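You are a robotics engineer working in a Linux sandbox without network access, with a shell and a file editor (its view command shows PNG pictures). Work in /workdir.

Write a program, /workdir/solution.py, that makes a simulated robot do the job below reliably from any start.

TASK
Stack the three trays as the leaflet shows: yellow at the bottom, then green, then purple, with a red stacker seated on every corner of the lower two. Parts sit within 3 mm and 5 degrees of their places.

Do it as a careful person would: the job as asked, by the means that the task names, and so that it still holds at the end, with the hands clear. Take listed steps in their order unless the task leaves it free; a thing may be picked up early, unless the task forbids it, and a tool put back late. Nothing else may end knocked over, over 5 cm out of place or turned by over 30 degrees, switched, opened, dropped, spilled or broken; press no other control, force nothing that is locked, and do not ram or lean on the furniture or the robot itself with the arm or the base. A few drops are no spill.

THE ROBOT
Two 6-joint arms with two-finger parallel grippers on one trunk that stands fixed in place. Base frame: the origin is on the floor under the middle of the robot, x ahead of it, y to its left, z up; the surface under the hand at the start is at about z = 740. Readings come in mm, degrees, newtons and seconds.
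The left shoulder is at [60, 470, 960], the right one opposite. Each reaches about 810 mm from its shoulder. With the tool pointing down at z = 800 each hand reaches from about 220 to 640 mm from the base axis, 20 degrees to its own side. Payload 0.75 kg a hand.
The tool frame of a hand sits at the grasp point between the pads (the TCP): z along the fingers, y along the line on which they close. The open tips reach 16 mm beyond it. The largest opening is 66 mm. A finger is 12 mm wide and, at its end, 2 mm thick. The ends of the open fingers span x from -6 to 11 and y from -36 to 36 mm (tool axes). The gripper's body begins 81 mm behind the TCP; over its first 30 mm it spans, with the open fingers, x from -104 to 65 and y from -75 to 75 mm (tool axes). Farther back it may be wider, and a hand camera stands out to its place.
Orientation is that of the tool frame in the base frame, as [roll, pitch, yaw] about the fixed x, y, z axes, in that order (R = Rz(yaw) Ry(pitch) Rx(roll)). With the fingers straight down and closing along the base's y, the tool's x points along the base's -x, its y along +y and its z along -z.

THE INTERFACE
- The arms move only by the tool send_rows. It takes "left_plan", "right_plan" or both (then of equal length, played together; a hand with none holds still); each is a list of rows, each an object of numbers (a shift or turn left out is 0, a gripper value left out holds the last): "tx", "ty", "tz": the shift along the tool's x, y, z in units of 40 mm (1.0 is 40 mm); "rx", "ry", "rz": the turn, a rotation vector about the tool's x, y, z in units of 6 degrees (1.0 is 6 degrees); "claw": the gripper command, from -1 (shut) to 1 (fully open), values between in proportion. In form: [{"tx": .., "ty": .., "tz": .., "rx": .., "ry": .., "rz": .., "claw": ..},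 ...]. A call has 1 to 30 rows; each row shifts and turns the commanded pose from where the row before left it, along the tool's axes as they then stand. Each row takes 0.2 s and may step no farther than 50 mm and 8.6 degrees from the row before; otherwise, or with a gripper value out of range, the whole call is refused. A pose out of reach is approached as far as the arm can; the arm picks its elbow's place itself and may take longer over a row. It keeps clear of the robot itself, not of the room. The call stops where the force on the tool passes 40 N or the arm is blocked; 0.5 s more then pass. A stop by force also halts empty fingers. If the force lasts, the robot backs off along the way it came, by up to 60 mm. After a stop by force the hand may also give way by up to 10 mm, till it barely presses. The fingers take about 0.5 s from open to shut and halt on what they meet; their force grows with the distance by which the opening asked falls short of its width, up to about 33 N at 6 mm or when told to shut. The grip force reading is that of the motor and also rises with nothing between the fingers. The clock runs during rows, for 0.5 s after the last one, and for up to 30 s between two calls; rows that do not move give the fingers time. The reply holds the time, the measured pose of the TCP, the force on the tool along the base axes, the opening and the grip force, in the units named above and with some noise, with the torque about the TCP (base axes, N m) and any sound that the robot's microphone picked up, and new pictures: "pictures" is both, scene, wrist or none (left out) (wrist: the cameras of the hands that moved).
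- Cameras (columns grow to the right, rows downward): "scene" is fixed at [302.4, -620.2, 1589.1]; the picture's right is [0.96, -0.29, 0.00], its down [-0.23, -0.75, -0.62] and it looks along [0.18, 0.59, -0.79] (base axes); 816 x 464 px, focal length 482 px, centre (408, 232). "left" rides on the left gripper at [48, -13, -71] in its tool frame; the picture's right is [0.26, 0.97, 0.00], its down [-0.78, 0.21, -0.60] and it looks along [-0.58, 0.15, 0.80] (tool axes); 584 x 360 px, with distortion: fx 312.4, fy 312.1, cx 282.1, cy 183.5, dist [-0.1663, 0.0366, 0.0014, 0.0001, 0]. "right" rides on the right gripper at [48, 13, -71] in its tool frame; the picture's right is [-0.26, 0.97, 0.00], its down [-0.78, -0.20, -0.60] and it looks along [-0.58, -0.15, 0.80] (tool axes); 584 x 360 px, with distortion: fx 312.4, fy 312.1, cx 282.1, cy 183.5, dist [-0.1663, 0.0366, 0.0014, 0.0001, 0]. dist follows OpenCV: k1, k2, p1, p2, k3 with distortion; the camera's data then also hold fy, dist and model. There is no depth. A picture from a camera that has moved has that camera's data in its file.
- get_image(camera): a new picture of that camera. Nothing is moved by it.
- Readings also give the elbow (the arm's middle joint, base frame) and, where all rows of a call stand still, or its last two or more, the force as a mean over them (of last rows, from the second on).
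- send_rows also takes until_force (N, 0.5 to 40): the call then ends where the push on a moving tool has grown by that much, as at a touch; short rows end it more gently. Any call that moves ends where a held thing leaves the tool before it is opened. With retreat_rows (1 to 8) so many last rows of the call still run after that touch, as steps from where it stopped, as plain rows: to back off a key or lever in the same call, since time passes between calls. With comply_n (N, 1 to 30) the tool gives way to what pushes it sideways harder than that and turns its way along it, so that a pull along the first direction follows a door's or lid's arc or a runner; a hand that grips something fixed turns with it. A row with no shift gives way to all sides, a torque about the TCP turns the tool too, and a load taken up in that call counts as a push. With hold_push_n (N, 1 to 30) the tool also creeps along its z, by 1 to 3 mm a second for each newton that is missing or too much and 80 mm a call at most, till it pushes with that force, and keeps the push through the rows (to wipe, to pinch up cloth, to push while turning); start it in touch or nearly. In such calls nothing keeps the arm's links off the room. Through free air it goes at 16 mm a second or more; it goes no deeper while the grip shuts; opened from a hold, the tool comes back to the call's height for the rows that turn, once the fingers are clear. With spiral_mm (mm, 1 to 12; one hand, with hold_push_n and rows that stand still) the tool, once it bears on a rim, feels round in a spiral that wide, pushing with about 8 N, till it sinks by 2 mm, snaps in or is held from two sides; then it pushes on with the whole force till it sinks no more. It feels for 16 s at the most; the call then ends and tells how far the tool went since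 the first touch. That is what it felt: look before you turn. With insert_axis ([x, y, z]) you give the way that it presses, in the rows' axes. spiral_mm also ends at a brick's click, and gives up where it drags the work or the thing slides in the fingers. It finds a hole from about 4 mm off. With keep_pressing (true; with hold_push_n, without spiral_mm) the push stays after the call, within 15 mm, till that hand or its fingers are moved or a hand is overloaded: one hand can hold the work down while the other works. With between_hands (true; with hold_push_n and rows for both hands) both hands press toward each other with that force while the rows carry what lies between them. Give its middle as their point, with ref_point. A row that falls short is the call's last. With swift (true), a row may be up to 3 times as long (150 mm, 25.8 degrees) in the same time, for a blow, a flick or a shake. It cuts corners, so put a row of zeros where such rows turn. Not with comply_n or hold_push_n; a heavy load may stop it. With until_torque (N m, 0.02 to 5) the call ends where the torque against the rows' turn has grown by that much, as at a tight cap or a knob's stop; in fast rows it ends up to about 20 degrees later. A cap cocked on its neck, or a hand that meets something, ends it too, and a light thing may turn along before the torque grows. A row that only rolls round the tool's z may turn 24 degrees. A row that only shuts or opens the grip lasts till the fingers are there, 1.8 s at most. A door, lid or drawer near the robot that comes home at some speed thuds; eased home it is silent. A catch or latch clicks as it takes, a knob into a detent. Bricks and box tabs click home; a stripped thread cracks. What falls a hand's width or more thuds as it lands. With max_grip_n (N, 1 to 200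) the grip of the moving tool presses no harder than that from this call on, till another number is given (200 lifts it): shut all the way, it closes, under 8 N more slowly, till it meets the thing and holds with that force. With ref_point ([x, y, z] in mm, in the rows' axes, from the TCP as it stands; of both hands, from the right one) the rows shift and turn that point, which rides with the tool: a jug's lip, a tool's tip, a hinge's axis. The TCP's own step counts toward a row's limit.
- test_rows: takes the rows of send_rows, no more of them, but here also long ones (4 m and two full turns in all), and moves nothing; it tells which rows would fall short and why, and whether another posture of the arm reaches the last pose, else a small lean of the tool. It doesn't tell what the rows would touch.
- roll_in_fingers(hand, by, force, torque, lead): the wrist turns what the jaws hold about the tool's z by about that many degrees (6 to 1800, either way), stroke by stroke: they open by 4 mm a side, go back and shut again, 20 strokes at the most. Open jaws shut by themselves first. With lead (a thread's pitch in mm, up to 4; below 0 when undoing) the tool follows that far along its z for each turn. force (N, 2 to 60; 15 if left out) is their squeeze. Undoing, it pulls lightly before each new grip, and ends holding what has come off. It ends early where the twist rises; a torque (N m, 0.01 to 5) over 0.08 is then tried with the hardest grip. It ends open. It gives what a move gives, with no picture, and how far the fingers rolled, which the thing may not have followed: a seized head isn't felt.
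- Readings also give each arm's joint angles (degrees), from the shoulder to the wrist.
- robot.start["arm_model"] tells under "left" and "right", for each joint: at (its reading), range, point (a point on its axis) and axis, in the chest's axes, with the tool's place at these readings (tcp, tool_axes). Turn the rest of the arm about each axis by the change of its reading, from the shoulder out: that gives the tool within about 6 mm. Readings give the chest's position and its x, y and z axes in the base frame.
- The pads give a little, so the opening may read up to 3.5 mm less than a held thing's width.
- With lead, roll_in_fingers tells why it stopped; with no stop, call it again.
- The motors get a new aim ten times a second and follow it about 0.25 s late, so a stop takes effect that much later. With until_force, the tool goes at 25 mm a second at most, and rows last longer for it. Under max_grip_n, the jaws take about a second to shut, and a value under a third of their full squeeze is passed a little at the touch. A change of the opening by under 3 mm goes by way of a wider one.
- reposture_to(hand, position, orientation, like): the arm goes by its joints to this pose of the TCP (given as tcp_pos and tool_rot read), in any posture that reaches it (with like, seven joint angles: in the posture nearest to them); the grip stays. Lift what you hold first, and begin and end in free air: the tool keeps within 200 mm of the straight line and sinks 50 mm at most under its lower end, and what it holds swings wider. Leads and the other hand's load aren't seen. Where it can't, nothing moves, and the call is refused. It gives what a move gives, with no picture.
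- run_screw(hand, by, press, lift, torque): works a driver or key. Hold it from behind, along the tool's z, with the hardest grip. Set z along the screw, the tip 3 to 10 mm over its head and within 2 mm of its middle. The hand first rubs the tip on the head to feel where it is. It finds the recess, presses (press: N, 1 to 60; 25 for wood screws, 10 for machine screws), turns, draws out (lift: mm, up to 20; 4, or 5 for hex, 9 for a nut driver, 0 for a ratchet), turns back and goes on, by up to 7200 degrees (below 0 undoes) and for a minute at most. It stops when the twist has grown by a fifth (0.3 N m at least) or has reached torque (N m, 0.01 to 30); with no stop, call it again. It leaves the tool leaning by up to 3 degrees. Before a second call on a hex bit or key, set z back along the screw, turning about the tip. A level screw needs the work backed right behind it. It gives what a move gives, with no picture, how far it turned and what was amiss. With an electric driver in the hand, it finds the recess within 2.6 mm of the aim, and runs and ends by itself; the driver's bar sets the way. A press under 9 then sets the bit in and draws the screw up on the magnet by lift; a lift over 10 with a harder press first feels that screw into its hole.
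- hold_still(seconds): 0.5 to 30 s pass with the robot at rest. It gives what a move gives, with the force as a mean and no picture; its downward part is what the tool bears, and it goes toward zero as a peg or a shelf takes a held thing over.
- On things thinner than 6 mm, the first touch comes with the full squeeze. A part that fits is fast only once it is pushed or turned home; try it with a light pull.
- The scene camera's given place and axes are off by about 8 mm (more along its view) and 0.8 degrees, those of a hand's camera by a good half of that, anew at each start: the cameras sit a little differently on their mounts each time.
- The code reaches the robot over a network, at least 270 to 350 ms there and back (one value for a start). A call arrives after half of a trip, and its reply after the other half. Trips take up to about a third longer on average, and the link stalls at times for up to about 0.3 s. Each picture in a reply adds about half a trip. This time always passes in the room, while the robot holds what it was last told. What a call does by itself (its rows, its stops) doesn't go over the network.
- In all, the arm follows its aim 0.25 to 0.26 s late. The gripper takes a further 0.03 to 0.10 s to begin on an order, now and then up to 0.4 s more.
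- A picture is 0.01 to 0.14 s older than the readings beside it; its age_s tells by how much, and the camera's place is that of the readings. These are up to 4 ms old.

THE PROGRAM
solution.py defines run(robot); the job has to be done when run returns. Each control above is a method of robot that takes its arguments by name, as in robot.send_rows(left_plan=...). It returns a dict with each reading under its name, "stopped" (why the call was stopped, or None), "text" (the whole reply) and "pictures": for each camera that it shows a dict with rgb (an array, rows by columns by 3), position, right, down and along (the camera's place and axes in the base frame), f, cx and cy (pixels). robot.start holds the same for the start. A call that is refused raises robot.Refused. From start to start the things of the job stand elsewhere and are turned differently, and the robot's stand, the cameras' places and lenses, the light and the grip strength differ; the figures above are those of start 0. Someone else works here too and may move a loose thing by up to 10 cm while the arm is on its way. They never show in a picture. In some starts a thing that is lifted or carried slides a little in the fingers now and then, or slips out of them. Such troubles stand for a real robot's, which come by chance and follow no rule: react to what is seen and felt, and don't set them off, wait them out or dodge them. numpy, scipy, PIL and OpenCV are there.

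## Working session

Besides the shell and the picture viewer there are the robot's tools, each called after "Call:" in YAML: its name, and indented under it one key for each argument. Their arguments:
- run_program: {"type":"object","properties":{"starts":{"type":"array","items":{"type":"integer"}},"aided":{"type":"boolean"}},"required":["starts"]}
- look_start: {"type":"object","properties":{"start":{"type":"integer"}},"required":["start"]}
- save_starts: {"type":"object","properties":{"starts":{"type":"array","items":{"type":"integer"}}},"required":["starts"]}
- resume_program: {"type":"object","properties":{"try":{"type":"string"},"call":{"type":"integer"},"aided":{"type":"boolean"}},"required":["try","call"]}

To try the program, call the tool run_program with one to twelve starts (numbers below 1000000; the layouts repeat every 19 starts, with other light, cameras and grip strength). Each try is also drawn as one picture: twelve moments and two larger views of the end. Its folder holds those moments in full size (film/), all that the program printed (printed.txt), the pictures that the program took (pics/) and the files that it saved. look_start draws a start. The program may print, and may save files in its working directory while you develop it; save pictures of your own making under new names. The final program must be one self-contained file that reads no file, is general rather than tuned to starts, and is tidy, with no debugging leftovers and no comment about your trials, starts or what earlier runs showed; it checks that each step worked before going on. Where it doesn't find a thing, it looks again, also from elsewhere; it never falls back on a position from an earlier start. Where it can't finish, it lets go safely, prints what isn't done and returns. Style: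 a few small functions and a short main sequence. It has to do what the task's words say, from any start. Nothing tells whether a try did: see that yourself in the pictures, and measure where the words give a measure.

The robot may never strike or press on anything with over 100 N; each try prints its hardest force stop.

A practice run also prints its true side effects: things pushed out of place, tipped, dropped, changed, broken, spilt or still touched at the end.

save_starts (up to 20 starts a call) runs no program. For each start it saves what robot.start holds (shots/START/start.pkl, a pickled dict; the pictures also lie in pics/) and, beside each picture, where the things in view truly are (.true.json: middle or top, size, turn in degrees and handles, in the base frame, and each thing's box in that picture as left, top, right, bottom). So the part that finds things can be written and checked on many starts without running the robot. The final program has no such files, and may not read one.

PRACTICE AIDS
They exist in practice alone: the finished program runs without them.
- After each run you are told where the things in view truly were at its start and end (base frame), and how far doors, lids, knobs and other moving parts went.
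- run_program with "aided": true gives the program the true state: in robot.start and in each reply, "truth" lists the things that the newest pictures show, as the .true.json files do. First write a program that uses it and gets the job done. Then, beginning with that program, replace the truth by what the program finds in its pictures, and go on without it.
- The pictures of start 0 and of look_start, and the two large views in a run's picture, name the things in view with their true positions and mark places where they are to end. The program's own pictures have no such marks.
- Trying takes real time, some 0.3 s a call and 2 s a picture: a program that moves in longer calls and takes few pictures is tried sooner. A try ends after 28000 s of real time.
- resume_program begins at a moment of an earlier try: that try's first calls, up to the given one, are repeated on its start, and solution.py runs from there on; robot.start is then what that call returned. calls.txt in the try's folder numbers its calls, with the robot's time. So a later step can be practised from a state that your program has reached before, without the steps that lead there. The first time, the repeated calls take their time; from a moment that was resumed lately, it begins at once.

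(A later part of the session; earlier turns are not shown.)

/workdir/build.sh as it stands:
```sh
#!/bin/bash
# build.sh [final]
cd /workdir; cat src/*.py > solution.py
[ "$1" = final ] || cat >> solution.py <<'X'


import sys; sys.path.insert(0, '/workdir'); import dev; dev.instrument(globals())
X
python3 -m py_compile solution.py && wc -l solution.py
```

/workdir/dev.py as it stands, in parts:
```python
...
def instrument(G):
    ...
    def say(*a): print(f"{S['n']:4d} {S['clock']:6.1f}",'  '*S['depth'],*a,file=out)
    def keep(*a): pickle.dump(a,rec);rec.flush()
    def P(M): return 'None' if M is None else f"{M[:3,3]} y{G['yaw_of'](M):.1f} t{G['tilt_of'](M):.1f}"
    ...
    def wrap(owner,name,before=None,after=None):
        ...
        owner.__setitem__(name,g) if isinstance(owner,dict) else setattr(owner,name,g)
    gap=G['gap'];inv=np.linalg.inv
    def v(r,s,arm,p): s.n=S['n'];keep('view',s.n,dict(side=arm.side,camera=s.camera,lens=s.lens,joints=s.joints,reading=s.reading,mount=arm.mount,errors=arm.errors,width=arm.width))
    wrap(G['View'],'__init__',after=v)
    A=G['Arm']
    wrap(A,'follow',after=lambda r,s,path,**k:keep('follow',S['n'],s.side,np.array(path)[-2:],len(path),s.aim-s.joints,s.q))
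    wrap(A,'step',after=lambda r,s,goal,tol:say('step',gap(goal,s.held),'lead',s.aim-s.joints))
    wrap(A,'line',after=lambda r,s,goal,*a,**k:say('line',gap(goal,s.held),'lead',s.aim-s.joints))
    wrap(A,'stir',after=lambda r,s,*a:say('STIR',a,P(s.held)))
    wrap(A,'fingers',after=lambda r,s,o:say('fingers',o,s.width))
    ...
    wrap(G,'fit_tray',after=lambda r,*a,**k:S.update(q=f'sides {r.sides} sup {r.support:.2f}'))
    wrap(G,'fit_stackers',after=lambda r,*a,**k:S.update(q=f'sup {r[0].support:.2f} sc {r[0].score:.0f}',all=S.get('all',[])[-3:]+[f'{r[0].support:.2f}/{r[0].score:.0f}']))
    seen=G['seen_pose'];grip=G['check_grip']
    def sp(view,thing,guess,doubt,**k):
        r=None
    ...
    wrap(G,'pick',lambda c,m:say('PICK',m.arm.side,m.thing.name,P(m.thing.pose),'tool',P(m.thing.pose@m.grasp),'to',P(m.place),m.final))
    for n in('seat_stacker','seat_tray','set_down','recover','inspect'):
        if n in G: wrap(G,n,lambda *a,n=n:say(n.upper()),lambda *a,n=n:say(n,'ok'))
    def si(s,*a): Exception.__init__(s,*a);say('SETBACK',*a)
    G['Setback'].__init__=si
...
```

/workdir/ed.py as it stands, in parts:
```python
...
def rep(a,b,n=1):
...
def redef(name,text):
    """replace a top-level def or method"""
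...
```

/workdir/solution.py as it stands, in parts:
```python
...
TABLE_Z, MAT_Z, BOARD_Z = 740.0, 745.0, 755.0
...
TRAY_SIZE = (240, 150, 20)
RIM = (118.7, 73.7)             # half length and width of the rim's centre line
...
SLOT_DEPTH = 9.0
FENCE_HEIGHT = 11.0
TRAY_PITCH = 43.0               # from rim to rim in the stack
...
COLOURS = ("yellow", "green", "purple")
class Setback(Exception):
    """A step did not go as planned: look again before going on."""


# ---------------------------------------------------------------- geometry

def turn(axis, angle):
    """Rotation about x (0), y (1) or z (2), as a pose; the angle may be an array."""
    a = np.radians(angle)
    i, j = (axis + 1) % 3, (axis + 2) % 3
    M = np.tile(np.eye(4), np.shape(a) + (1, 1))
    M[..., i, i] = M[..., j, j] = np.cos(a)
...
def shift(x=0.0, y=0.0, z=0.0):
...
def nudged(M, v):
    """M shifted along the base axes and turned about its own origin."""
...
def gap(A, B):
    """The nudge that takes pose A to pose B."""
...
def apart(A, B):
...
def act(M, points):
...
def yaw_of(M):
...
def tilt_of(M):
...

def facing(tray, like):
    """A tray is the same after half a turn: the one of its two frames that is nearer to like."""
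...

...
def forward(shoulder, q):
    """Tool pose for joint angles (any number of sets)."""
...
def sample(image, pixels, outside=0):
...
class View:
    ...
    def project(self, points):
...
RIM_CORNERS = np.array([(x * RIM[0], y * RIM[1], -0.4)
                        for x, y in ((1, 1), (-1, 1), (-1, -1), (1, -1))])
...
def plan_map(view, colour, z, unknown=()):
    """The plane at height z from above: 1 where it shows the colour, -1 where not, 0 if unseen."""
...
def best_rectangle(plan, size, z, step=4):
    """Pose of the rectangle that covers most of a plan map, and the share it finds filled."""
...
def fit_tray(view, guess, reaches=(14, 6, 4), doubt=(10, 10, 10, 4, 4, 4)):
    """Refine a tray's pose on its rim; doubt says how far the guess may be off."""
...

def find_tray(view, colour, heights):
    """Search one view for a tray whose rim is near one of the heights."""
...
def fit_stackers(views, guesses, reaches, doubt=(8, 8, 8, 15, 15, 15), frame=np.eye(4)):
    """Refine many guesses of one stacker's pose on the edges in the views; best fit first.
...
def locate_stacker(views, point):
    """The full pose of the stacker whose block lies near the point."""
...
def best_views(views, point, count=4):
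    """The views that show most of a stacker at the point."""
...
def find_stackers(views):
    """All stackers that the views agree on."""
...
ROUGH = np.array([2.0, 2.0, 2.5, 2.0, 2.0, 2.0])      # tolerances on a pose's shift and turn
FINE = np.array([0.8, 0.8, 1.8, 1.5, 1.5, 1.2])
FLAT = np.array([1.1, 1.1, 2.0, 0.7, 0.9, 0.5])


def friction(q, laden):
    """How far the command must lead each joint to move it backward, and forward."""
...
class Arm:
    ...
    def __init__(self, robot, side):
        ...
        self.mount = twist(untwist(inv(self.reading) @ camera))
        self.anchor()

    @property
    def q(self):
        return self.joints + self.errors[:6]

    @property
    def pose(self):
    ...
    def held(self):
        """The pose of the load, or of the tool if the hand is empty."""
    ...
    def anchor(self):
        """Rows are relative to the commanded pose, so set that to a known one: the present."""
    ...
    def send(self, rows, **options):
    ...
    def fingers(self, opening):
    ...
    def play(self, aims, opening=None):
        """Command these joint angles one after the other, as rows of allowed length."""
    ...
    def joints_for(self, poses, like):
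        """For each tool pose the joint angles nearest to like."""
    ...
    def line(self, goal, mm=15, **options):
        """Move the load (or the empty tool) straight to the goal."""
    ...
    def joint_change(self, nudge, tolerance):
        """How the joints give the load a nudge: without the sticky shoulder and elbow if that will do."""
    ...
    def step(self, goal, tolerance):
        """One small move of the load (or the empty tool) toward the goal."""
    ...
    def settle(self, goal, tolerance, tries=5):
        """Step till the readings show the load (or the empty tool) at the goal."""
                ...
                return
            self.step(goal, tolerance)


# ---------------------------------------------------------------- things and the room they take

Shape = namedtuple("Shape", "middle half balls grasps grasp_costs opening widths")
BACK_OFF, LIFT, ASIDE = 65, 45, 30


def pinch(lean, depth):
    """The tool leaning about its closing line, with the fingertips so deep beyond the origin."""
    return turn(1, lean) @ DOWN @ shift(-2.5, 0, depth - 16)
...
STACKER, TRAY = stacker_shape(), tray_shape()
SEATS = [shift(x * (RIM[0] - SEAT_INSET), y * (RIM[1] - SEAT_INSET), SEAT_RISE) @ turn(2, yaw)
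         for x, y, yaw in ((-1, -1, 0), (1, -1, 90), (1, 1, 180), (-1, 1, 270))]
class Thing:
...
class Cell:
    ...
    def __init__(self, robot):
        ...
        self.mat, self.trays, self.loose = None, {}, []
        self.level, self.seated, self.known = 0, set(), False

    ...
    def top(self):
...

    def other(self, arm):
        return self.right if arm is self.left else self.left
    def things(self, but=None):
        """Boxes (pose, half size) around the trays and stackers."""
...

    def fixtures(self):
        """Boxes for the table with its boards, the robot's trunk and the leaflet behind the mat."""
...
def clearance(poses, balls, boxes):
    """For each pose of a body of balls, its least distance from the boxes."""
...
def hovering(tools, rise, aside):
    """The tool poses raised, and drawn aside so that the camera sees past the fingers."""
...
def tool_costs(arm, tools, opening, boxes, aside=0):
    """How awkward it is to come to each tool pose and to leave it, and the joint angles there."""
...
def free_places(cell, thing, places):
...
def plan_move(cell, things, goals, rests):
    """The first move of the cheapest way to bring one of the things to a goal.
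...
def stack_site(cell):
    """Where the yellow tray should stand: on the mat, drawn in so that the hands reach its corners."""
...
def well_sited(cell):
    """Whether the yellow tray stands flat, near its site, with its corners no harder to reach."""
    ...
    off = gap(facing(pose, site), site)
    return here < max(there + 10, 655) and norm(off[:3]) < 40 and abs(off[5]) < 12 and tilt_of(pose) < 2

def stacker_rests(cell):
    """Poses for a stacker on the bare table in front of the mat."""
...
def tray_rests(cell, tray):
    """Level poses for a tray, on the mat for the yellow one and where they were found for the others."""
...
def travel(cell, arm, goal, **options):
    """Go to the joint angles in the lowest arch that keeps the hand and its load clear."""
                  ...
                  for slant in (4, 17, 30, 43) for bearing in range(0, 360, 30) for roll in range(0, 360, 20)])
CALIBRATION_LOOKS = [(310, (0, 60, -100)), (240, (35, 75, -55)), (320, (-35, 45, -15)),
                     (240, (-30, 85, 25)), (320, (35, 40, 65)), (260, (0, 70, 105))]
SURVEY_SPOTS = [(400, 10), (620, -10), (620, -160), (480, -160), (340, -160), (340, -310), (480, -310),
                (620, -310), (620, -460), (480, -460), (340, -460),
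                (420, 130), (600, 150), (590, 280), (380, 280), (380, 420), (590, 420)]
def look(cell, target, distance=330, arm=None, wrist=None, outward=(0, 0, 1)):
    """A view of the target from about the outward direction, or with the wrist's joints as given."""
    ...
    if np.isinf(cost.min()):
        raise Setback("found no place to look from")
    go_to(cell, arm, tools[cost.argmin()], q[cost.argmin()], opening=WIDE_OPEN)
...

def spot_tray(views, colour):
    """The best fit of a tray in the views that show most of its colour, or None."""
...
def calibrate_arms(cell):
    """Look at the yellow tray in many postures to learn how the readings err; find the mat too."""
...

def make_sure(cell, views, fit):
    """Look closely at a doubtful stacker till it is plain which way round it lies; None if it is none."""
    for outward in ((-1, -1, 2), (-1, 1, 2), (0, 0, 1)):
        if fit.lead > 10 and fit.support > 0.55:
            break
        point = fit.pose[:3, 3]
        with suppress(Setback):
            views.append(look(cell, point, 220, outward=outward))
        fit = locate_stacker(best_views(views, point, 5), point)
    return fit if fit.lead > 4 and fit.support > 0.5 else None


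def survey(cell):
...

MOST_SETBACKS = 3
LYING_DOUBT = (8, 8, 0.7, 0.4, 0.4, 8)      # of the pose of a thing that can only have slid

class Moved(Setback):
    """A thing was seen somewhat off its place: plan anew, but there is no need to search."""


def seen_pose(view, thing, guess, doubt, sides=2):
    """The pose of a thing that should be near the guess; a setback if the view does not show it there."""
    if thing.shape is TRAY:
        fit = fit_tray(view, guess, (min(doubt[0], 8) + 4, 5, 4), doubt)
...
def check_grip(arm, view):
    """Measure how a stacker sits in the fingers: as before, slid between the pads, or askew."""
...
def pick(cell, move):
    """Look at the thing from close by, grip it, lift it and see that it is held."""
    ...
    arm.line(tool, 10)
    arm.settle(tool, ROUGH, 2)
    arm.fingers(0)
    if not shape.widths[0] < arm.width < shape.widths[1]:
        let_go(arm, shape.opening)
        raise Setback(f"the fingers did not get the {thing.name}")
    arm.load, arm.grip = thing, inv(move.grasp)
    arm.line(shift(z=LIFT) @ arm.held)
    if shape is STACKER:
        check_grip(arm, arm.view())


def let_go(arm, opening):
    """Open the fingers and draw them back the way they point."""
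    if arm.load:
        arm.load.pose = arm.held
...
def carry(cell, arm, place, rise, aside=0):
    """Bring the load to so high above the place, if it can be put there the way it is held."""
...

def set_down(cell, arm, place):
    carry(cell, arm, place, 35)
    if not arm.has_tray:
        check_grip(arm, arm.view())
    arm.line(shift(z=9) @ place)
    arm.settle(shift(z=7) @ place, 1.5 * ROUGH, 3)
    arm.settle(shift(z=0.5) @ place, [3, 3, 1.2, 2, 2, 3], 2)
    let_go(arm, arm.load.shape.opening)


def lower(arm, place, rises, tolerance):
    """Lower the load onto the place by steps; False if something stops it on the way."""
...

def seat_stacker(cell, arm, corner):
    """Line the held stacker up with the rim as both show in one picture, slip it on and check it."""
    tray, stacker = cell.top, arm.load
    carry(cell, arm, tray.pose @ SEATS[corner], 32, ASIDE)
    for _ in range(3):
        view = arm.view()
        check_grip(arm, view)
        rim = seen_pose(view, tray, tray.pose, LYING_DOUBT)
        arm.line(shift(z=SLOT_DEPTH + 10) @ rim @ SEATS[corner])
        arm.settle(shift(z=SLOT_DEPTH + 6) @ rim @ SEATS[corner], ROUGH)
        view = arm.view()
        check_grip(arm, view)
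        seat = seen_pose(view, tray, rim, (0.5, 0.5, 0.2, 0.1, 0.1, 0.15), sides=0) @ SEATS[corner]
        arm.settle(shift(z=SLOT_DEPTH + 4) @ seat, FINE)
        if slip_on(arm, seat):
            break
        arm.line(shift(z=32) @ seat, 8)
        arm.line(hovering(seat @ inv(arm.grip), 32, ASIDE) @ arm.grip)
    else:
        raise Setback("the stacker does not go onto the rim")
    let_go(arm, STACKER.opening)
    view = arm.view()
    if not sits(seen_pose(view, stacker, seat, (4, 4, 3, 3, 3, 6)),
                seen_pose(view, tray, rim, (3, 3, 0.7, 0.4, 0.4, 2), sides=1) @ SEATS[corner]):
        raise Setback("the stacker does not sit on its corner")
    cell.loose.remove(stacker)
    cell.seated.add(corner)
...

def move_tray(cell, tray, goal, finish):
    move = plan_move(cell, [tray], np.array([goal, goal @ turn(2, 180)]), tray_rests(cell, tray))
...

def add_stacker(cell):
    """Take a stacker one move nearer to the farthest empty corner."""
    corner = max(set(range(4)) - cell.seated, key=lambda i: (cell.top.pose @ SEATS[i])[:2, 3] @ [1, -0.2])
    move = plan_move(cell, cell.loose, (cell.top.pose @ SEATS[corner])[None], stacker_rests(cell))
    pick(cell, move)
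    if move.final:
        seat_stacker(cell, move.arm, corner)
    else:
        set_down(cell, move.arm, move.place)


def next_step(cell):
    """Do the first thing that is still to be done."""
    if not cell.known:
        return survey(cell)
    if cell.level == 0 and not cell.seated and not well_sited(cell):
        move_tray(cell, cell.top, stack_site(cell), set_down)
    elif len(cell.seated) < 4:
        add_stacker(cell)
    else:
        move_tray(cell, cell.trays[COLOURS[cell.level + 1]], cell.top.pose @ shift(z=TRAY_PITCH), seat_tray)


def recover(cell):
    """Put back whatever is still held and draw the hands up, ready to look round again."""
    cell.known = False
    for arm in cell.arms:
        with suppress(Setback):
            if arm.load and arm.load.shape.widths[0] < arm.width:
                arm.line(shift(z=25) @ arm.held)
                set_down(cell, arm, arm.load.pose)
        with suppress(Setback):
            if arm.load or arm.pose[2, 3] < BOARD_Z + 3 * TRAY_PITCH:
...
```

```bash
cd /workdir && cat > ins.py <<'E'
import sys,glob,re
for d in sorted(sum((glob.glob('runs/'+a) for a in sys.argv[1:]),[])):
    on=False
    for l in open(d+'/trace.txt'):
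        w=l.split()
        if len(w)<3: continue
        if 'SEAT_STACKER' in l: on=True;o=[d[5:]+':'+w[0]]
        elif on:
            v=re.search(r'\[(.*?)\]',l);v=v and [float(x) for x in v[1].split()]
            if w[2]=='step': o.append('%.1f,%.1f,%.0f'%tuple(v[:3]))
            elif w[2]=='STIR': o.append('STIR')
            elif w[2]=='grip': o.append('|')
            elif 'SETBACK' in l or 'stacker ok' in l: print(*o,'OK' if 'ok' in w else 'BAD');on=False
E
python3 ins.py '018*' '017_start[18]'
```

```text
017_start1:84 | | -1.4,-0.3,-0 -0.2,-0.2,-0 -1.2,0.5,0 0.2,0.6,1 0.4,0.8,4 STIR 0.1,0.1,0 OK
017_start1:125 | | -0.3,-0.7,2 -0.2,-1.1,1 -0.3,-0.3,-1 -0.3,0.5,0 0.4,-0.3,2 0.4,-1.6,5 STIR 0.1,-0.1,1 OK
017_start1:148 | | 0.2,1.3,1 0.2,0.2,0 0.7,1.1,1 0.9,-0.1,-0 0.4,-0.2,-0 -0.1,-0.2,1 BAD
017_start8:71 | 0.4,1.1,2 | 0.5,0.1,-0 0.2,-0.2,0 0.4,0.0,2 0.6,0.5,5 STIR 0.1,0.1,1 OK
017_start8:111 | 1.1,0.1,-0 | 0.3,-0.5,1 0.4,-1.0,0 -0.8,-1.6,-1 -0.0,-1.8,3 STIR 0.1,-0.1,1 OK
017_start8:133 | | 0.9,2.6,2 0.9,0.8,-1 1.8,-2.3,-1 0.6,-1.4,-1 0.4,-0.3,-1 -1.5,0.3,1 0.1,1.1,2 0.4,0.6,-1 -0.0,0.1,1 BAD
018_start1:87 | -1.7,-0.1,-0 | -1.4,0.1,-0 -0.2,0.7,-0 -0.3,0.6,1 2.0,2.5,3 2.4,2.6,6 STIR STIR STIR | | -1.1,-1.5,0 0.1,0.2,0 -0.3,1.1,2 -0.8,1.1,0 1.1,2.2,2 STIR 0.1,0.0,1 OK
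018_start1:139 | 0.7,-0.6,-0 | 1.5,-0.6,2 1.4,-0.1,-0 0.2,0.2,-1 -0.4,-0.8,-1 -0.2,-0.8,2 0.1,-1.3,1 -0.1,0.0,1 OK
018_start1:161 | 0.4,2.3,1 1.5,1.8,0 | -1.2,0.3,-1 -0.4,-1.0,-1 -0.6,-0.6,-0 0.3,1.1,1 0.9,0.6,1 0.7,-0.3,-0 0.5,0.2,1 OK
018_start1:186 | | -0.0,0.4,-0 -0.8,0.0,-1 -0.4,-0.7,0 -0.0,-0.8,-1 -0.0,0.4,1 OK
018_start1:287 | BAD
018_start1:341 | BAD
018_start2:94 | | -0.2,-1.1,-0 0.6,-0.3,0 0.3,0.7,2 -0.2,1.1,0 -0.2,1.0,1 0.3,0.2,2 OK
018_start2:129 | -0.2,0.3,1 | 0.5,-0.6,2 -1.4,-2.5,2 -1.0,-2.6,4 1.2,-3.2,7 STIR STIR STIR | 1.2,-1.2,2 | 0.7,-1.5,2 0.4,0.5,-1 -0.4,-1.7,3 -0.6,-2.4,4 1.0,-3.0,8 STIR STIR STIR | 0.1,-0.7,2 | 1.6,-1.5,2 1.1,-1.0,-0 -2.4,-0.4,-1 -1.9,-0.7,-0 -0.2,-1.3,1 1.4,-0.4,3 0.7,-0.6,2 0.2,-0.8,5 STIR 0.0,-0.2,1 OK
018_start2:184 | | 0.6,-1.6,0 0.6,-1.6,-0 0.0,-0.1,-0 0.4,0.3,0 1.1,1.1,1 -0.1,-0.0,0 0.3,0.3,1 OK
018_start2:207 | | 1.1,-0.0,1 -0.2,-0.9,-3 -1.3,0.0,-3 -0.1,-0.6,-4 0.0,-1.4,-4 -0.6,-1.2,-0 -0.3,0.1,2 0.7,1.4,6 STIR 0.2,0.2,1 OK
018_start2:257 | BAD
018_start2:309 | BAD
018_start2:361 | BAD
018_start5:213 | | -1.0,-0.9,-1 0.6,-0.1,0 1.9,0.5,3 2.1,0.5,3 2.5,0.7,6 STIR STIR STIR | | -0.7,-0.5,0 -0.7,-1.1,-1 0.8,0.8,2 1.5,1.3,6 STIR STIR 0.1,0.0,1 OK
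018_start5:261 | -0.8,0.5,-0 | -0.1,-0.7,1 0.9,-0.9,2 -0.3,-1.6,0 -1.0,-1.0,-2 0.2,-0.4,1 BAD
018_start8:71 | -0.2,-0.1,0 | 0.4,0.5,1 -0.5,0.3,-1 0.5,0.6,2 0.2,-0.5,-2 0.9,0.5,2 OK
018_start8:108 | | -0.2,-0.1,1 0.4,-0.4,-0 0.7,-0.8,2 1.3,-1.1,6 STIR 0.1,-0.2,1 OK
018_start8:129 | -0.9,-0.5,1 | -0.2,0.2,1 -0.2,0.1,-1 0.5,-0.6,1 0.7,-0.5,0 0.4,0.2,1 OK
018_start8:217 | | -1.1,0.8,-1 -1.6,0.2,-3 -1.7,0.3,-3 -2.2,0.7,-2 -1.1,0.7,-2 -0.3,0.6,1 2.0,-0.3,3 2.0,-0.5,6 STIR STIR 0.2,0.1,3 BAD
018_start8:287 | 0.7,0.2,-0 | 0.4,-0.6,1 0.4,-0.7,0 0.6,0.1,1 1.1,-0.3,1 0.6,0.3,2 OK
```

```bash
cd /workdir && python3 - <<'E'
from ed import *
# ---- arm
rep("""FINE = np.array([0.8, 0.8, 1.8, 1.5, 1.5, 1.2])
FLAT = np.array([1.1, 1.1, 2.0, 0.7, 0.9, 0.5])
""","""FINE = np.array([0.6, 0.6, 4.0, 1.8, 1.8, 1.2])
FLAT = np.array([0.9, 0.9, 4.0, 0.9, 1.1, 0.4])
SHOULDER_PITCH = np.eye(6)[1]
""")
rep("""                self.anchor()
                raise Setback(f"the {self.side} arm stopped""","""                self.anchor()
                raise Setback(f"the {self.side} arm stopped""")
redef("stir",'''
    def sinking(self):
        """The nudge that the load gets when the shoulder alone lets it down by a degree."""
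        return gap(*forward(self.shoulder, np.array([self.q, self.q + SHOULDER_PITCH])) @ self.grip)

    def sink(self, z):
        """Let the load down to a height, or lightly onto what it meets. Gives the way that is left.

        Only the shoulder moves, so that the load keeps to one line however the joints stick."""
        for press in (0.2, 0.9, 1.3):
            change = (z - self.held[2, 3]) / self.sinking()[2]
            slack = friction(self.q, self.has_tray)[1][1] - (self.aim - self.joints)[1]
            if change > 0.12:
                change = min(change + max(slack - 0.2, 0.1), change + slack + press)
                self.play([self.aim + share * change * SHOULDER_PITCH for share in (0.4, 0.7, 1)])
        return self.held[2, 3] - z

    def stir(self, middle, radius):
        """Move the load once round a small level circle about the middle."""
        circle = [radius * turn(2, angle)[:2, 0] for angle in range(0, 361, 40)] + [(0, 0)]
        self.play([self.aim + self.joint_change(np.array([x, y, 0, 0, 0, 0]), FINE * [1, 1, 2, 2, 2, 1])
                   for x, y in circle + gap(self.held, middle)[:2]])
''')
rep('''            self.step(goal, tolerance)
''','''            self.step(goal, tolerance)

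    def line_up(self, mouth, tolerance):
        """Step till the load is on the line along which it will sink through the mouth."""
        for _ in range(7):
            way = self.sinking()
            goal = nudged(mouth, way / way[2] * np.clip(self.held[2, 3] - mouth[2, 3], 5, 11))
            if (abs(gap(self.held, goal)) < tolerance).all():
                return
            self.step(goal, tolerance)
''')
rep('''def facing(tray''','''def flat(M):
    return shift(*M[:3, 3]) @ turn(2, yaw_of(M))


def facing(tray''')
# ---- vision
redef("find_tray",'''
def find_tray(view, colour, heights, leans):
    """Search one view for a tray whose rim is near one of the heights and leans."""
    fits = []
    for z in heights if view.mask[colour].sum() > 3000 else ():
        pose, filled = best_rectangle(plan_map(view, colour, z - 6), (232, 142), z)
        if filled > 0.4:
            fits += [fit_tray(view, pose @ lean, (18, 10, 5, 4)) for lean in leans]
    fits = [fit for fit in fits if fit.sides >= 3 and fit.support > 0.7
            and sample(view.mask[colour], view.project(act(fit.pose, TRAY.balls[:, :3]))).mean() > 0.4]
    return max(fits, key=lambda fit: fit.sides + fit.support, default=None)
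''')
redef("spot_tray",'''
def spot_tray(views, colour, leans=TRAY_LEANS[:1]):
    """The best fit of a tray in the views that show most of its colour, or None."""
    heights = BOARD_Z + 15 + TRAY_PITCH * np.arange(COLOURS.index(colour) + 1)
    views = sorted(views, key=lambda view: -view.mask[colour].sum())[:3]
    fits = [find_tray(view, colour, heights, leans) for view in views]
    return max(filter(None, fits), key=lambda fit: fit.sides + fit.support, default=None)


def search_tray(cell, views, colour):
    """The pose of a tray, or None; where the views do not show all of it, look at it from more sides."""
    fit = spot_tray(views, colour)
    plan = sum(plan_map(view, colour, BOARD_Z + 30) for view in views)
    patch = best_rectangle(np.clip(plan, -0.2, 1), TRAY_SIZE, BOARD_Z + 30, step=15)[0]
    for outward in VANTAGES:
        if patch is None or (fit and fit.sides == 4):
            break
        with suppress(Unreachable):
            views.append(look(cell, patch[:3, 3], 350, outward=outward))
            fit = spot_tray(views[-1:], colour, TRAY_LEANS) or fit
    return fit and fit.pose
''')
rep("""CALIBRATION_LOOKS =""","""VANTAGES = [(0, 0, 1), (-1, -1, 2), (-1, 1, 2)]
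TRAY_LEANS = [np.eye(4)] + [turn(axis, angle) for axis in (0, 1) for angle in (-28, -14, 14, 28)]
CALIBRATION_LOOKS =""")
rep('''raise Setback("found no place to look from")''','''raise Unreachable("found no place to look from")''')
rep('''    """A step did not go as planned: look again before going on."""
''','''    """A step did not go as planned: look again before going on."""


class Unreachable(Setback):
    """The arm cannot get there; nothing has moved."""


class Moved(Setback):
    """A thing was seen somewhat off its place: plan anew, but there is no need to search."""
''')
rep('''

class Moved(Setback):
    """A thing was seen somewhat off its place: plan anew, but there is no need to search."""


def seen_pose''','''

def seen_pose''')
redef("sits",'''
def sits(views, seat):
    """Whether the views show a stacker down on this seat."""
    fit = fit_stackers(views, [seat], (6, 4, 3, 2), (2, 2, 0.4, 0.4, 0.4, 2))[0]
    off = gap(fit.pose, seat)
    return fit.support > 0.55 and norm(off[:2]) < 4 and abs(off[2]) < 3 and norm(off[3:]) < 5


def rests_on(tray, place):
    """Whether a tray is down between the fences."""
    return abs(act(inv(place) @ facing(tray, place), RIM_CORNERS) - RIM_CORNERS).max() < 4
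''')
redef("make_sure",'''
def make_sure(cell, views, fit):
    """Look closely at a doubtful stacker till it is plain which way round it lies; None if it is none."""
    for outward in VANTAGES[::-1]:
        if fit.lead > 10 and fit.support > 0.55:
            break
        point = fit.pose[:3, 3]
        with suppress(Unreachable):
            views.append(look(cell, point, 220, outward=outward))
            fit = locate_stacker(best_views(views, point, 5), point)
    return fit if fit.lead > 4 and fit.support > 0.5 else None
''')
redef("survey",'''
def survey_trays(cell, views):
    """Update the poses of the loose trays and of the stack's top one, unless that is covered."""
    for colour in COLOURS[cell.level:][::-1]:
        if colour == COLOURS[cell.level] and colour in cell.trays and cell.strays():
            return
        pose = search_tray(cell, views, colour)
        if pose is None:
            raise Setback(f"the {colour} tray is nowhere to be seen")
        tray = cell.trays.setdefault(colour, Thing(f"{colour} tray", TRAY, pose))
        tray.pose = facing(pose, tray.pose)


def survey_stackers(cell, views):
    """Sort the stackers in view into seated and loose ones, leaving out those under a tray."""
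    cell.seated, cell.loose = cell.seated if cell.strays() else set(), []
    for fit in find_stackers(views):
        corner = min(range(4), key=lambda i: apart(fit.pose, cell.top.pose @ SEATS[i]))
        seat = cell.top.pose @ SEATS[corner]
        if apart(fit.pose, seat) < 15 and (corner in cell.seated or sits(best_views(views, seat[:3, 3]), seat)):
            cell.seated.add(corner)
        elif apart(fit.pose, shift(z=-TRAY_PITCH) @ seat) > 25 and (abs(fit.pose[1, 3]) < 560 or fit.lead > 10):
            fit = make_sure(cell, views, fit)
            if fit:
                cell.loose.append(Thing("stacker", STACKER, fit.pose))


def survey(cell):
    """Look over the whole table, each time from another side."""
    outward = np.add(VANTAGES[cell.surveys % len(VANTAGES)], (0, 0, 2))
    cell.surveys += 1
    if cell.mat is None:
        calibrate_arms(cell)
    views = [look(cell, (*spot, BOARD_Z), outward=outward) for spot in SURVEY_SPOTS]
    survey_trays(cell, views)
    survey_stackers(cell, views)
    cell.known = True
''')
rep("self.level, self.seated, self.known = 0, set(), False","self.level, self.seated, self.known, self.surveys = 0, set(), False, 0")
rep('''    def fixtures(self):''','''    def strays(self):
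        """The loose trays that lie over the stack."""
        above = [(self.top.pose @ shift(z=70), (RIM[0] + 8, RIM[1] + 8, 55))]
        return [tray for tray in map(self.trays.get, COLOURS[self.level + 1:])
                if clearance(tray.pose[None], TRAY.balls, above)[0] < 2]

    def hindrances(self):
        """The loose stackers that lie in a tray or so near a seat that the fingers have no room."""
        boxes = ([(tray.pose @ shift(z=40), (*RIM, 50)) for tray in self.trays.values()]
                 + [(self.top.pose @ SEATS[corner], (42, 42, 21)) for corner in set(range(4)) - self.seated])
        return [stacker for stacker in self.loose if clearance(stacker.pose[None], STACKER.balls, boxes)[0] < 0]

    def fixtures(self):''')
# ---- job
rep("""    arm.settle(tool, ROUGH, 2)
    arm.fingers(0)
    if not shape.widths[0] < arm.width < shape.widths[1]:""","""    arm.settle(tool, ROUGH, 2)
    if shape is TRAY:
        arm.sink(tool[2, 3] - 3, presses=(0.2, 0.5))
    arm.fingers(0)
    gripped = arm.width
    if not shape.widths[0] < gripped < shape.widths[1]:""")
rep("""        check_grip(arm, arm.view())


def let_go""","""        check_grip(arm, arm.view())
    elif abs(arm.width - gripped) > 0.6:
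        raise Setback(f"the {thing.name} is not held fast")


def let_go""")
rep("def sink(self, z):","def sink(self, z, presses=(0.2, 0.6, 0.9)):")
rep("for press in (0.2, 0.9, 1.3):","for press in presses:")
redef("set_down",'''
def set_down(cell, arm, place):
    carry(cell, arm, place, 35)
    if not arm.has_tray:
        with suppress(Setback):
            check_grip(arm, arm.view())
    arm.line(shift(z=10) @ place)
    arm.settle(shift(z=8) @ place, 1.5 * ROUGH, 3)
    arm.sink(place[2, 3] - 0.5, presses=(0.2, 0.4))
    let_go(arm, arm.load.shape.opening)
''')
redef("lower","")
redef("slip_on",'''
def insert(arm, place, depth, tolerance):
    """Let the load down into its place, feeling round if it catches; False if it does not go in."""
    arm.line_up(shift(z=depth - 1) @ place, tolerance)
    arm.sink(place[2, 3] + 0.5)
    for radius in (1.5, 3):
        if arm.held[2, 3] > place[2, 3] + 4:
            arm.stir(place, radius)
    return arm.held[2, 3] < place[2, 3] + 4.5 and norm(gap(arm.held, place)[:2]) < 4.5
''')
redef("seat_stacker",'''
def seat_stacker(cell, arm, corner):
    """Line the held stacker up with the rim as both show in one picture, slip it on and check it."""
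    tray, stacker = cell.top, arm.load
    carry(cell, arm, tray.pose @ SEATS[corner], 32, ASIDE)
    for _ in range(4):
        view = arm.view()
        check_grip(arm, view)
        rim = seen_pose(view, tray, tray.pose, LYING_DOUBT)
        arm.line(shift(z=SLOT_DEPTH + 9) @ rim @ SEATS[corner])
        view = arm.view()
        check_grip(arm, view)
        seat = seen_pose(view, tray, rim, (0.5, 0.5, 0.2, 0.1, 0.1, 0.15), sides=0) @ SEATS[corner]
        if insert(arm, seat, SLOT_DEPTH, FINE):
            break
        arm.line(shift(z=25) @ arm.held, 8)
        arm.line(hovering(seat @ inv(arm.grip), 32, ASIDE) @ arm.grip)
    else:
        raise Setback("the stacker does not go onto the rim")
    let_go(arm, STACKER.opening)
    view = arm.view()
    if not sits([view], seen_pose(view, tray, rim, (3, 3, 0.7, 0.4, 0.4, 2), sides=1) @ SEATS[corner]):
        raise Setback("the stacker does not sit on its corner")
    cell.loose.remove(stacker)
    cell.seated.add(corner)
''')
redef("seat_tray",'''
def watch_stack(cell, watcher):
    """Turn a hand's camera on the stack, check its four stackers and give the next tray's place."""
    view = look(cell, cell.top.pose[:3, 3] + [0, 0, 28], 340, watcher, outward=(-0.15, watcher.sign, 1.1))
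    below = seen_pose(view, cell.top, cell.top.pose, (8, 8, 4, 2, 2, 4), sides=3)
    if not all(sits([view], below @ seat) for seat in SEATS):
        raise Setback("not all four stackers sit on their corners")
    return flat(below) @ shift(z=TRAY_PITCH)


def seat_tray(cell, arm, like):
    """Lower the held tray between the stackers' fences while the other hand's camera watches."""
    tray, watcher = arm.load, cell.other(arm)
    place = facing(watch_stack(cell, watcher), like)
    tool = place @ inv(arm.grip)
    travel(cell, arm, arm.joints_for((shift(z=40) @ tool)[None], tool_costs(arm, tool[None], 0, [])[1][0])[0])
    for _ in range(3):
        for rise in (FENCE_HEIGHT + 10, None):
            arm.grip = inv(arm.pose) @ seen_pose(watcher.view(), tray, arm.held, (8, 8, 8, 5, 5, 5), sides=3)
            if rise:
                arm.line(shift(z=rise) @ place, 10)
        if insert(arm, place, FENCE_HEIGHT, FLAT):
            break
        arm.line(shift(z=25) @ arm.held, 8)
    else:
        raise Setback(f"the {tray.name} does not go between the fences")
    let_go(arm, TRAY.opening)
    if not rests_on(seen_pose(watcher.view(), tray, place, (8, 8, 8, 4, 4, 4), sides=3), place):
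        raise Setback(f"the {tray.name} does not sit on its stackers")
    cell.build_up()
''')
rep('''    def other(self, arm):''','''    def build_up(self):
        """The next tray is in its place."""
        place = flat(self.top.pose) @ shift(z=TRAY_PITCH)
        self.level, self.seated = self.level + 1, set()
        self.top.pose = place

    def other(self, arm):''')
redef("move_tray",'''
def move_tray(cell, tray, goals, onto_stack=False):
    """Take a tray one move nearer to one of the goals."""
    goals = np.concatenate([goals, goals @ turn(2, 180)])
    move = plan_move(cell, [tray], goals, tray_rests(cell, tray))
    if move.final and onto_stack:
        watch_stack(cell, cell.other(move.arm))
        pick(cell, move)
        seat_tray(cell, move.arm, move.place)
    else:
        pick(cell, move)
        set_down(cell, move.arm, move.place)
        view = look(cell, move.place[:3, 3], 300, move.arm)
        tray.pose = seen_pose(view, tray, move.place, (10, 10, 4, 2, 2, 5))
''')
redef("add_stacker",'''
def add_stacker(cell):
    """Take a stacker, first any that is in the way, one move nearer to the farthest empty corner."""
    if not cell.loose:
        raise Setback("a stacker is missing")
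    corner = max(set(range(4)) - cell.seated, key=lambda i: (cell.top.pose @ SEATS[i])[:2, 3] @ [1, -0.2])
    seat = cell.top.pose @ SEATS[corner]
    move = plan_move(cell, cell.hindrances() or cell.loose, seat[None], stacker_rests(cell))
    pick(cell, move)
    if move.final:
        seat_stacker(cell, move.arm, corner)
    else:
        set_down(cell, move.arm, move.place)


def clear_stacker(cell, stacker):
    """Take a spare stacker out of a tray."""
    rests = free_places(cell, stacker, stacker_rests(cell))
    move = plan_move(cell, [stacker], rests, rests)
    pick(cell, move)
    set_down(cell, move.arm, move.place)


def clear_tray(cell, tray):
    """Take a tray that lies askew over the stack back to where it was found, unless it is in place."""
    complete = len(cell.seated) == 4 and len(cell.loose) <= 4 * (1 - cell.level)
    if complete and tray is cell.next and rests_on(tray.pose, flat(cell.top.pose) @ shift(z=TRAY_PITCH)):
        cell.build_up()
    else:
        move_tray(cell, tray, free_places(cell, tray, tray_rests(cell, tray)))
        cell.known = False
''')
redef("next_step",'''
def next_step(cell):
    """Do the first thing that is still to be done."""
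    if not cell.known:
        survey(cell)
    elif cell.strays():
        clear_tray(cell, cell.strays()[0])
    elif cell.level == 0 and not well_sited(cell):
        move_tray(cell, cell.top, stack_site(cell)[None])
    elif len(cell.seated) < 4:
        add_stacker(cell)
    elif cell.hindrances():
        clear_stacker(cell, cell.hindrances()[0])
    else:
        move_tray(cell, cell.next, (flat(cell.top.pose) @ shift(z=TRAY_PITCH))[None], onto_stack=True)
''')
rep('''    def build_up(self):''','''    @property
    def next(self):
        return self.trays[COLOURS[self.level + 1]]

    def build_up(self):''')
rep("""    return here < max(there + 10, 655) and norm(off[:3]) < 40 and abs(off[5]) < 12 and tilt_of(pose) < 2""",
"""    slack = 1.5 if cell.seated else 1
    return (here < max(there, 645) + 10 * slack ** 2 and norm(off[:3]) < 40 * slack
            and abs(off[5]) < 12 * slack and tilt_of(pose) < 2 * slack)""")
redef("recover",'''
def put_aside(cell, arm):
    """Set the load down where it was taken from, or at a free place if it lay askew there."""
    thing = arm.load
    rests = free_places(cell, thing, tray_rests(cell, thing) if arm.has_tray else stacker_rests(cell))
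    places = np.concatenate([[thing.pose], rests])
    costs = tool_costs(arm, places @ inv(arm.grip), thing.shape.opening, cell.fixtures() + cell.things(thing))[0]
    costs += [norm(gap(thing.pose, place)) / 50 for place in places]
    costs[0] = min(costs[0], 50) + 50 * (thing in cell.hindrances() + cell.strays())
    arm.line(shift(z=25) @ arm.held, 10)
    set_down(cell, arm, places[costs.argmin()])


def recover(cell):
    """Put down whatever is still held and draw the hands back, ready to look round again."""
    cell.known = False
    for arm in cell.arms:
        with suppress(Setback):
            arm.send([{"tz": 0}])
            arm.anchor()
    for arm in cell.arms:
        with suppress(Setback):
            if arm.load and arm.load.shape.widths[0] < arm.width:
                put_aside(cell, arm)
        with suppress(Setback):
            if arm.load or arm.pose[2, 3] < BOARD_Z + 3 * TRAY_PITCH:
                let_go(arm, arm.load.shape.opening if arm.load else arm.width)
''')
rep("MOST_SETBACKS = 3","MOST_SETBACKS = 5")
s=open('dev.py').read()
s=s.replace("wrap(A,'stir',after=lambda r,s,*a:say('STIR',a,P(s.held)))","""wrap(A,'stir',after=lambda r,s,m,a:say('STIR',gap(m,s.held),a))
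    wrap(A,'sink',after=lambda r,s,z,**k:say('sink',gap(S['place'],s.held) if not k else f'{r:.1f}','lead',s.aim-s.joints))
    wrap(G,'insert',lambda a,p,*x:S.update(place=p))
    wrap(G,'sits',after=lambda r,vs,seat:(say('sits',r,gap(seat,S['fit'].pose),S['q']),keep('seen',S['n'],vs[0].n,'seat',seat,None,S['fit'].pose)))""")
s=s.replace("S.update(q=f'sup {r[0]","S.update(fit=r[0],q=f'sup {r[0]")
s=s.replace("say('SETBACK',*a)","('look from' in a[0]) or say('SETBACK',*a)").replace("'recover','inspect'","'recover','clear_tray','clear_stacker'")
open('dev.py','w').write(s)
s=open('ins.py').read()
s=s.replace("elif w[2]=='STIR': o.append('STIR')","elif w[2] in('STIR','sink') and len(v)==6 and w[3][0]=='[': o.append(w[2]+'(%.1f,%.1f,%.0f)'%tuple(v[:3]))").replace("if 'SEAT_STACKER' in l: on=True;o=[d[5:]+':'+w[0]]","if 'SEAT_' in l: on=True;o=[d[14:]+':'+w[0]+w[2][5]]").replace("'stacker ok' in l","' ok' in l").replace("o.append('%.1f,%.1f,%.0f'%tuple(v[:3]))","o.append('%.1f'%(v[0]**2+v[1]**2)**.5)")
open('ins.py','w').write(s)
E
./build.sh; python3 -m pyflakes solution.py 2>&1 | head
```

```text
1407 solution.py
python3.13: No module named pyflakes
```

```bash
cd /workdir && python3 - <<'E'
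from ed import *
rep("np.clip(self.held[2, 3] - mouth[2, 3], 5, 11)","np.clip(self.held[2, 3] - mouth[2, 3], 6, 10)")
rep('''        for rise in (FENCE_HEIGHT + 10, None):
            arm.grip = inv(arm.pose) @ seen_pose(watcher.view(), tray, arm.held, (8, 8, 8, 5, 5, 5), sides=3)
            if rise:
                arm.line(shift(z=rise) @ place, 10)
''','''        watch_grip(arm, watcher)
        arm.line(shift(z=FENCE_HEIGHT + 10) @ place, 10)
        watch_grip(arm, watcher)
''')
rep('''def seat_tray(''','''def watch_grip(arm, watcher):
    """Measure with the other hand's camera how a tray hangs in the fingers."""
    arm.grip = inv(arm.pose) @ seen_pose(watcher.view(), arm.load, arm.held, (8, 8, 8, 5, 5, 5), sides=3)


def seat_tray(''')
E
./build.sh
```

```text
1411 solution.py
```

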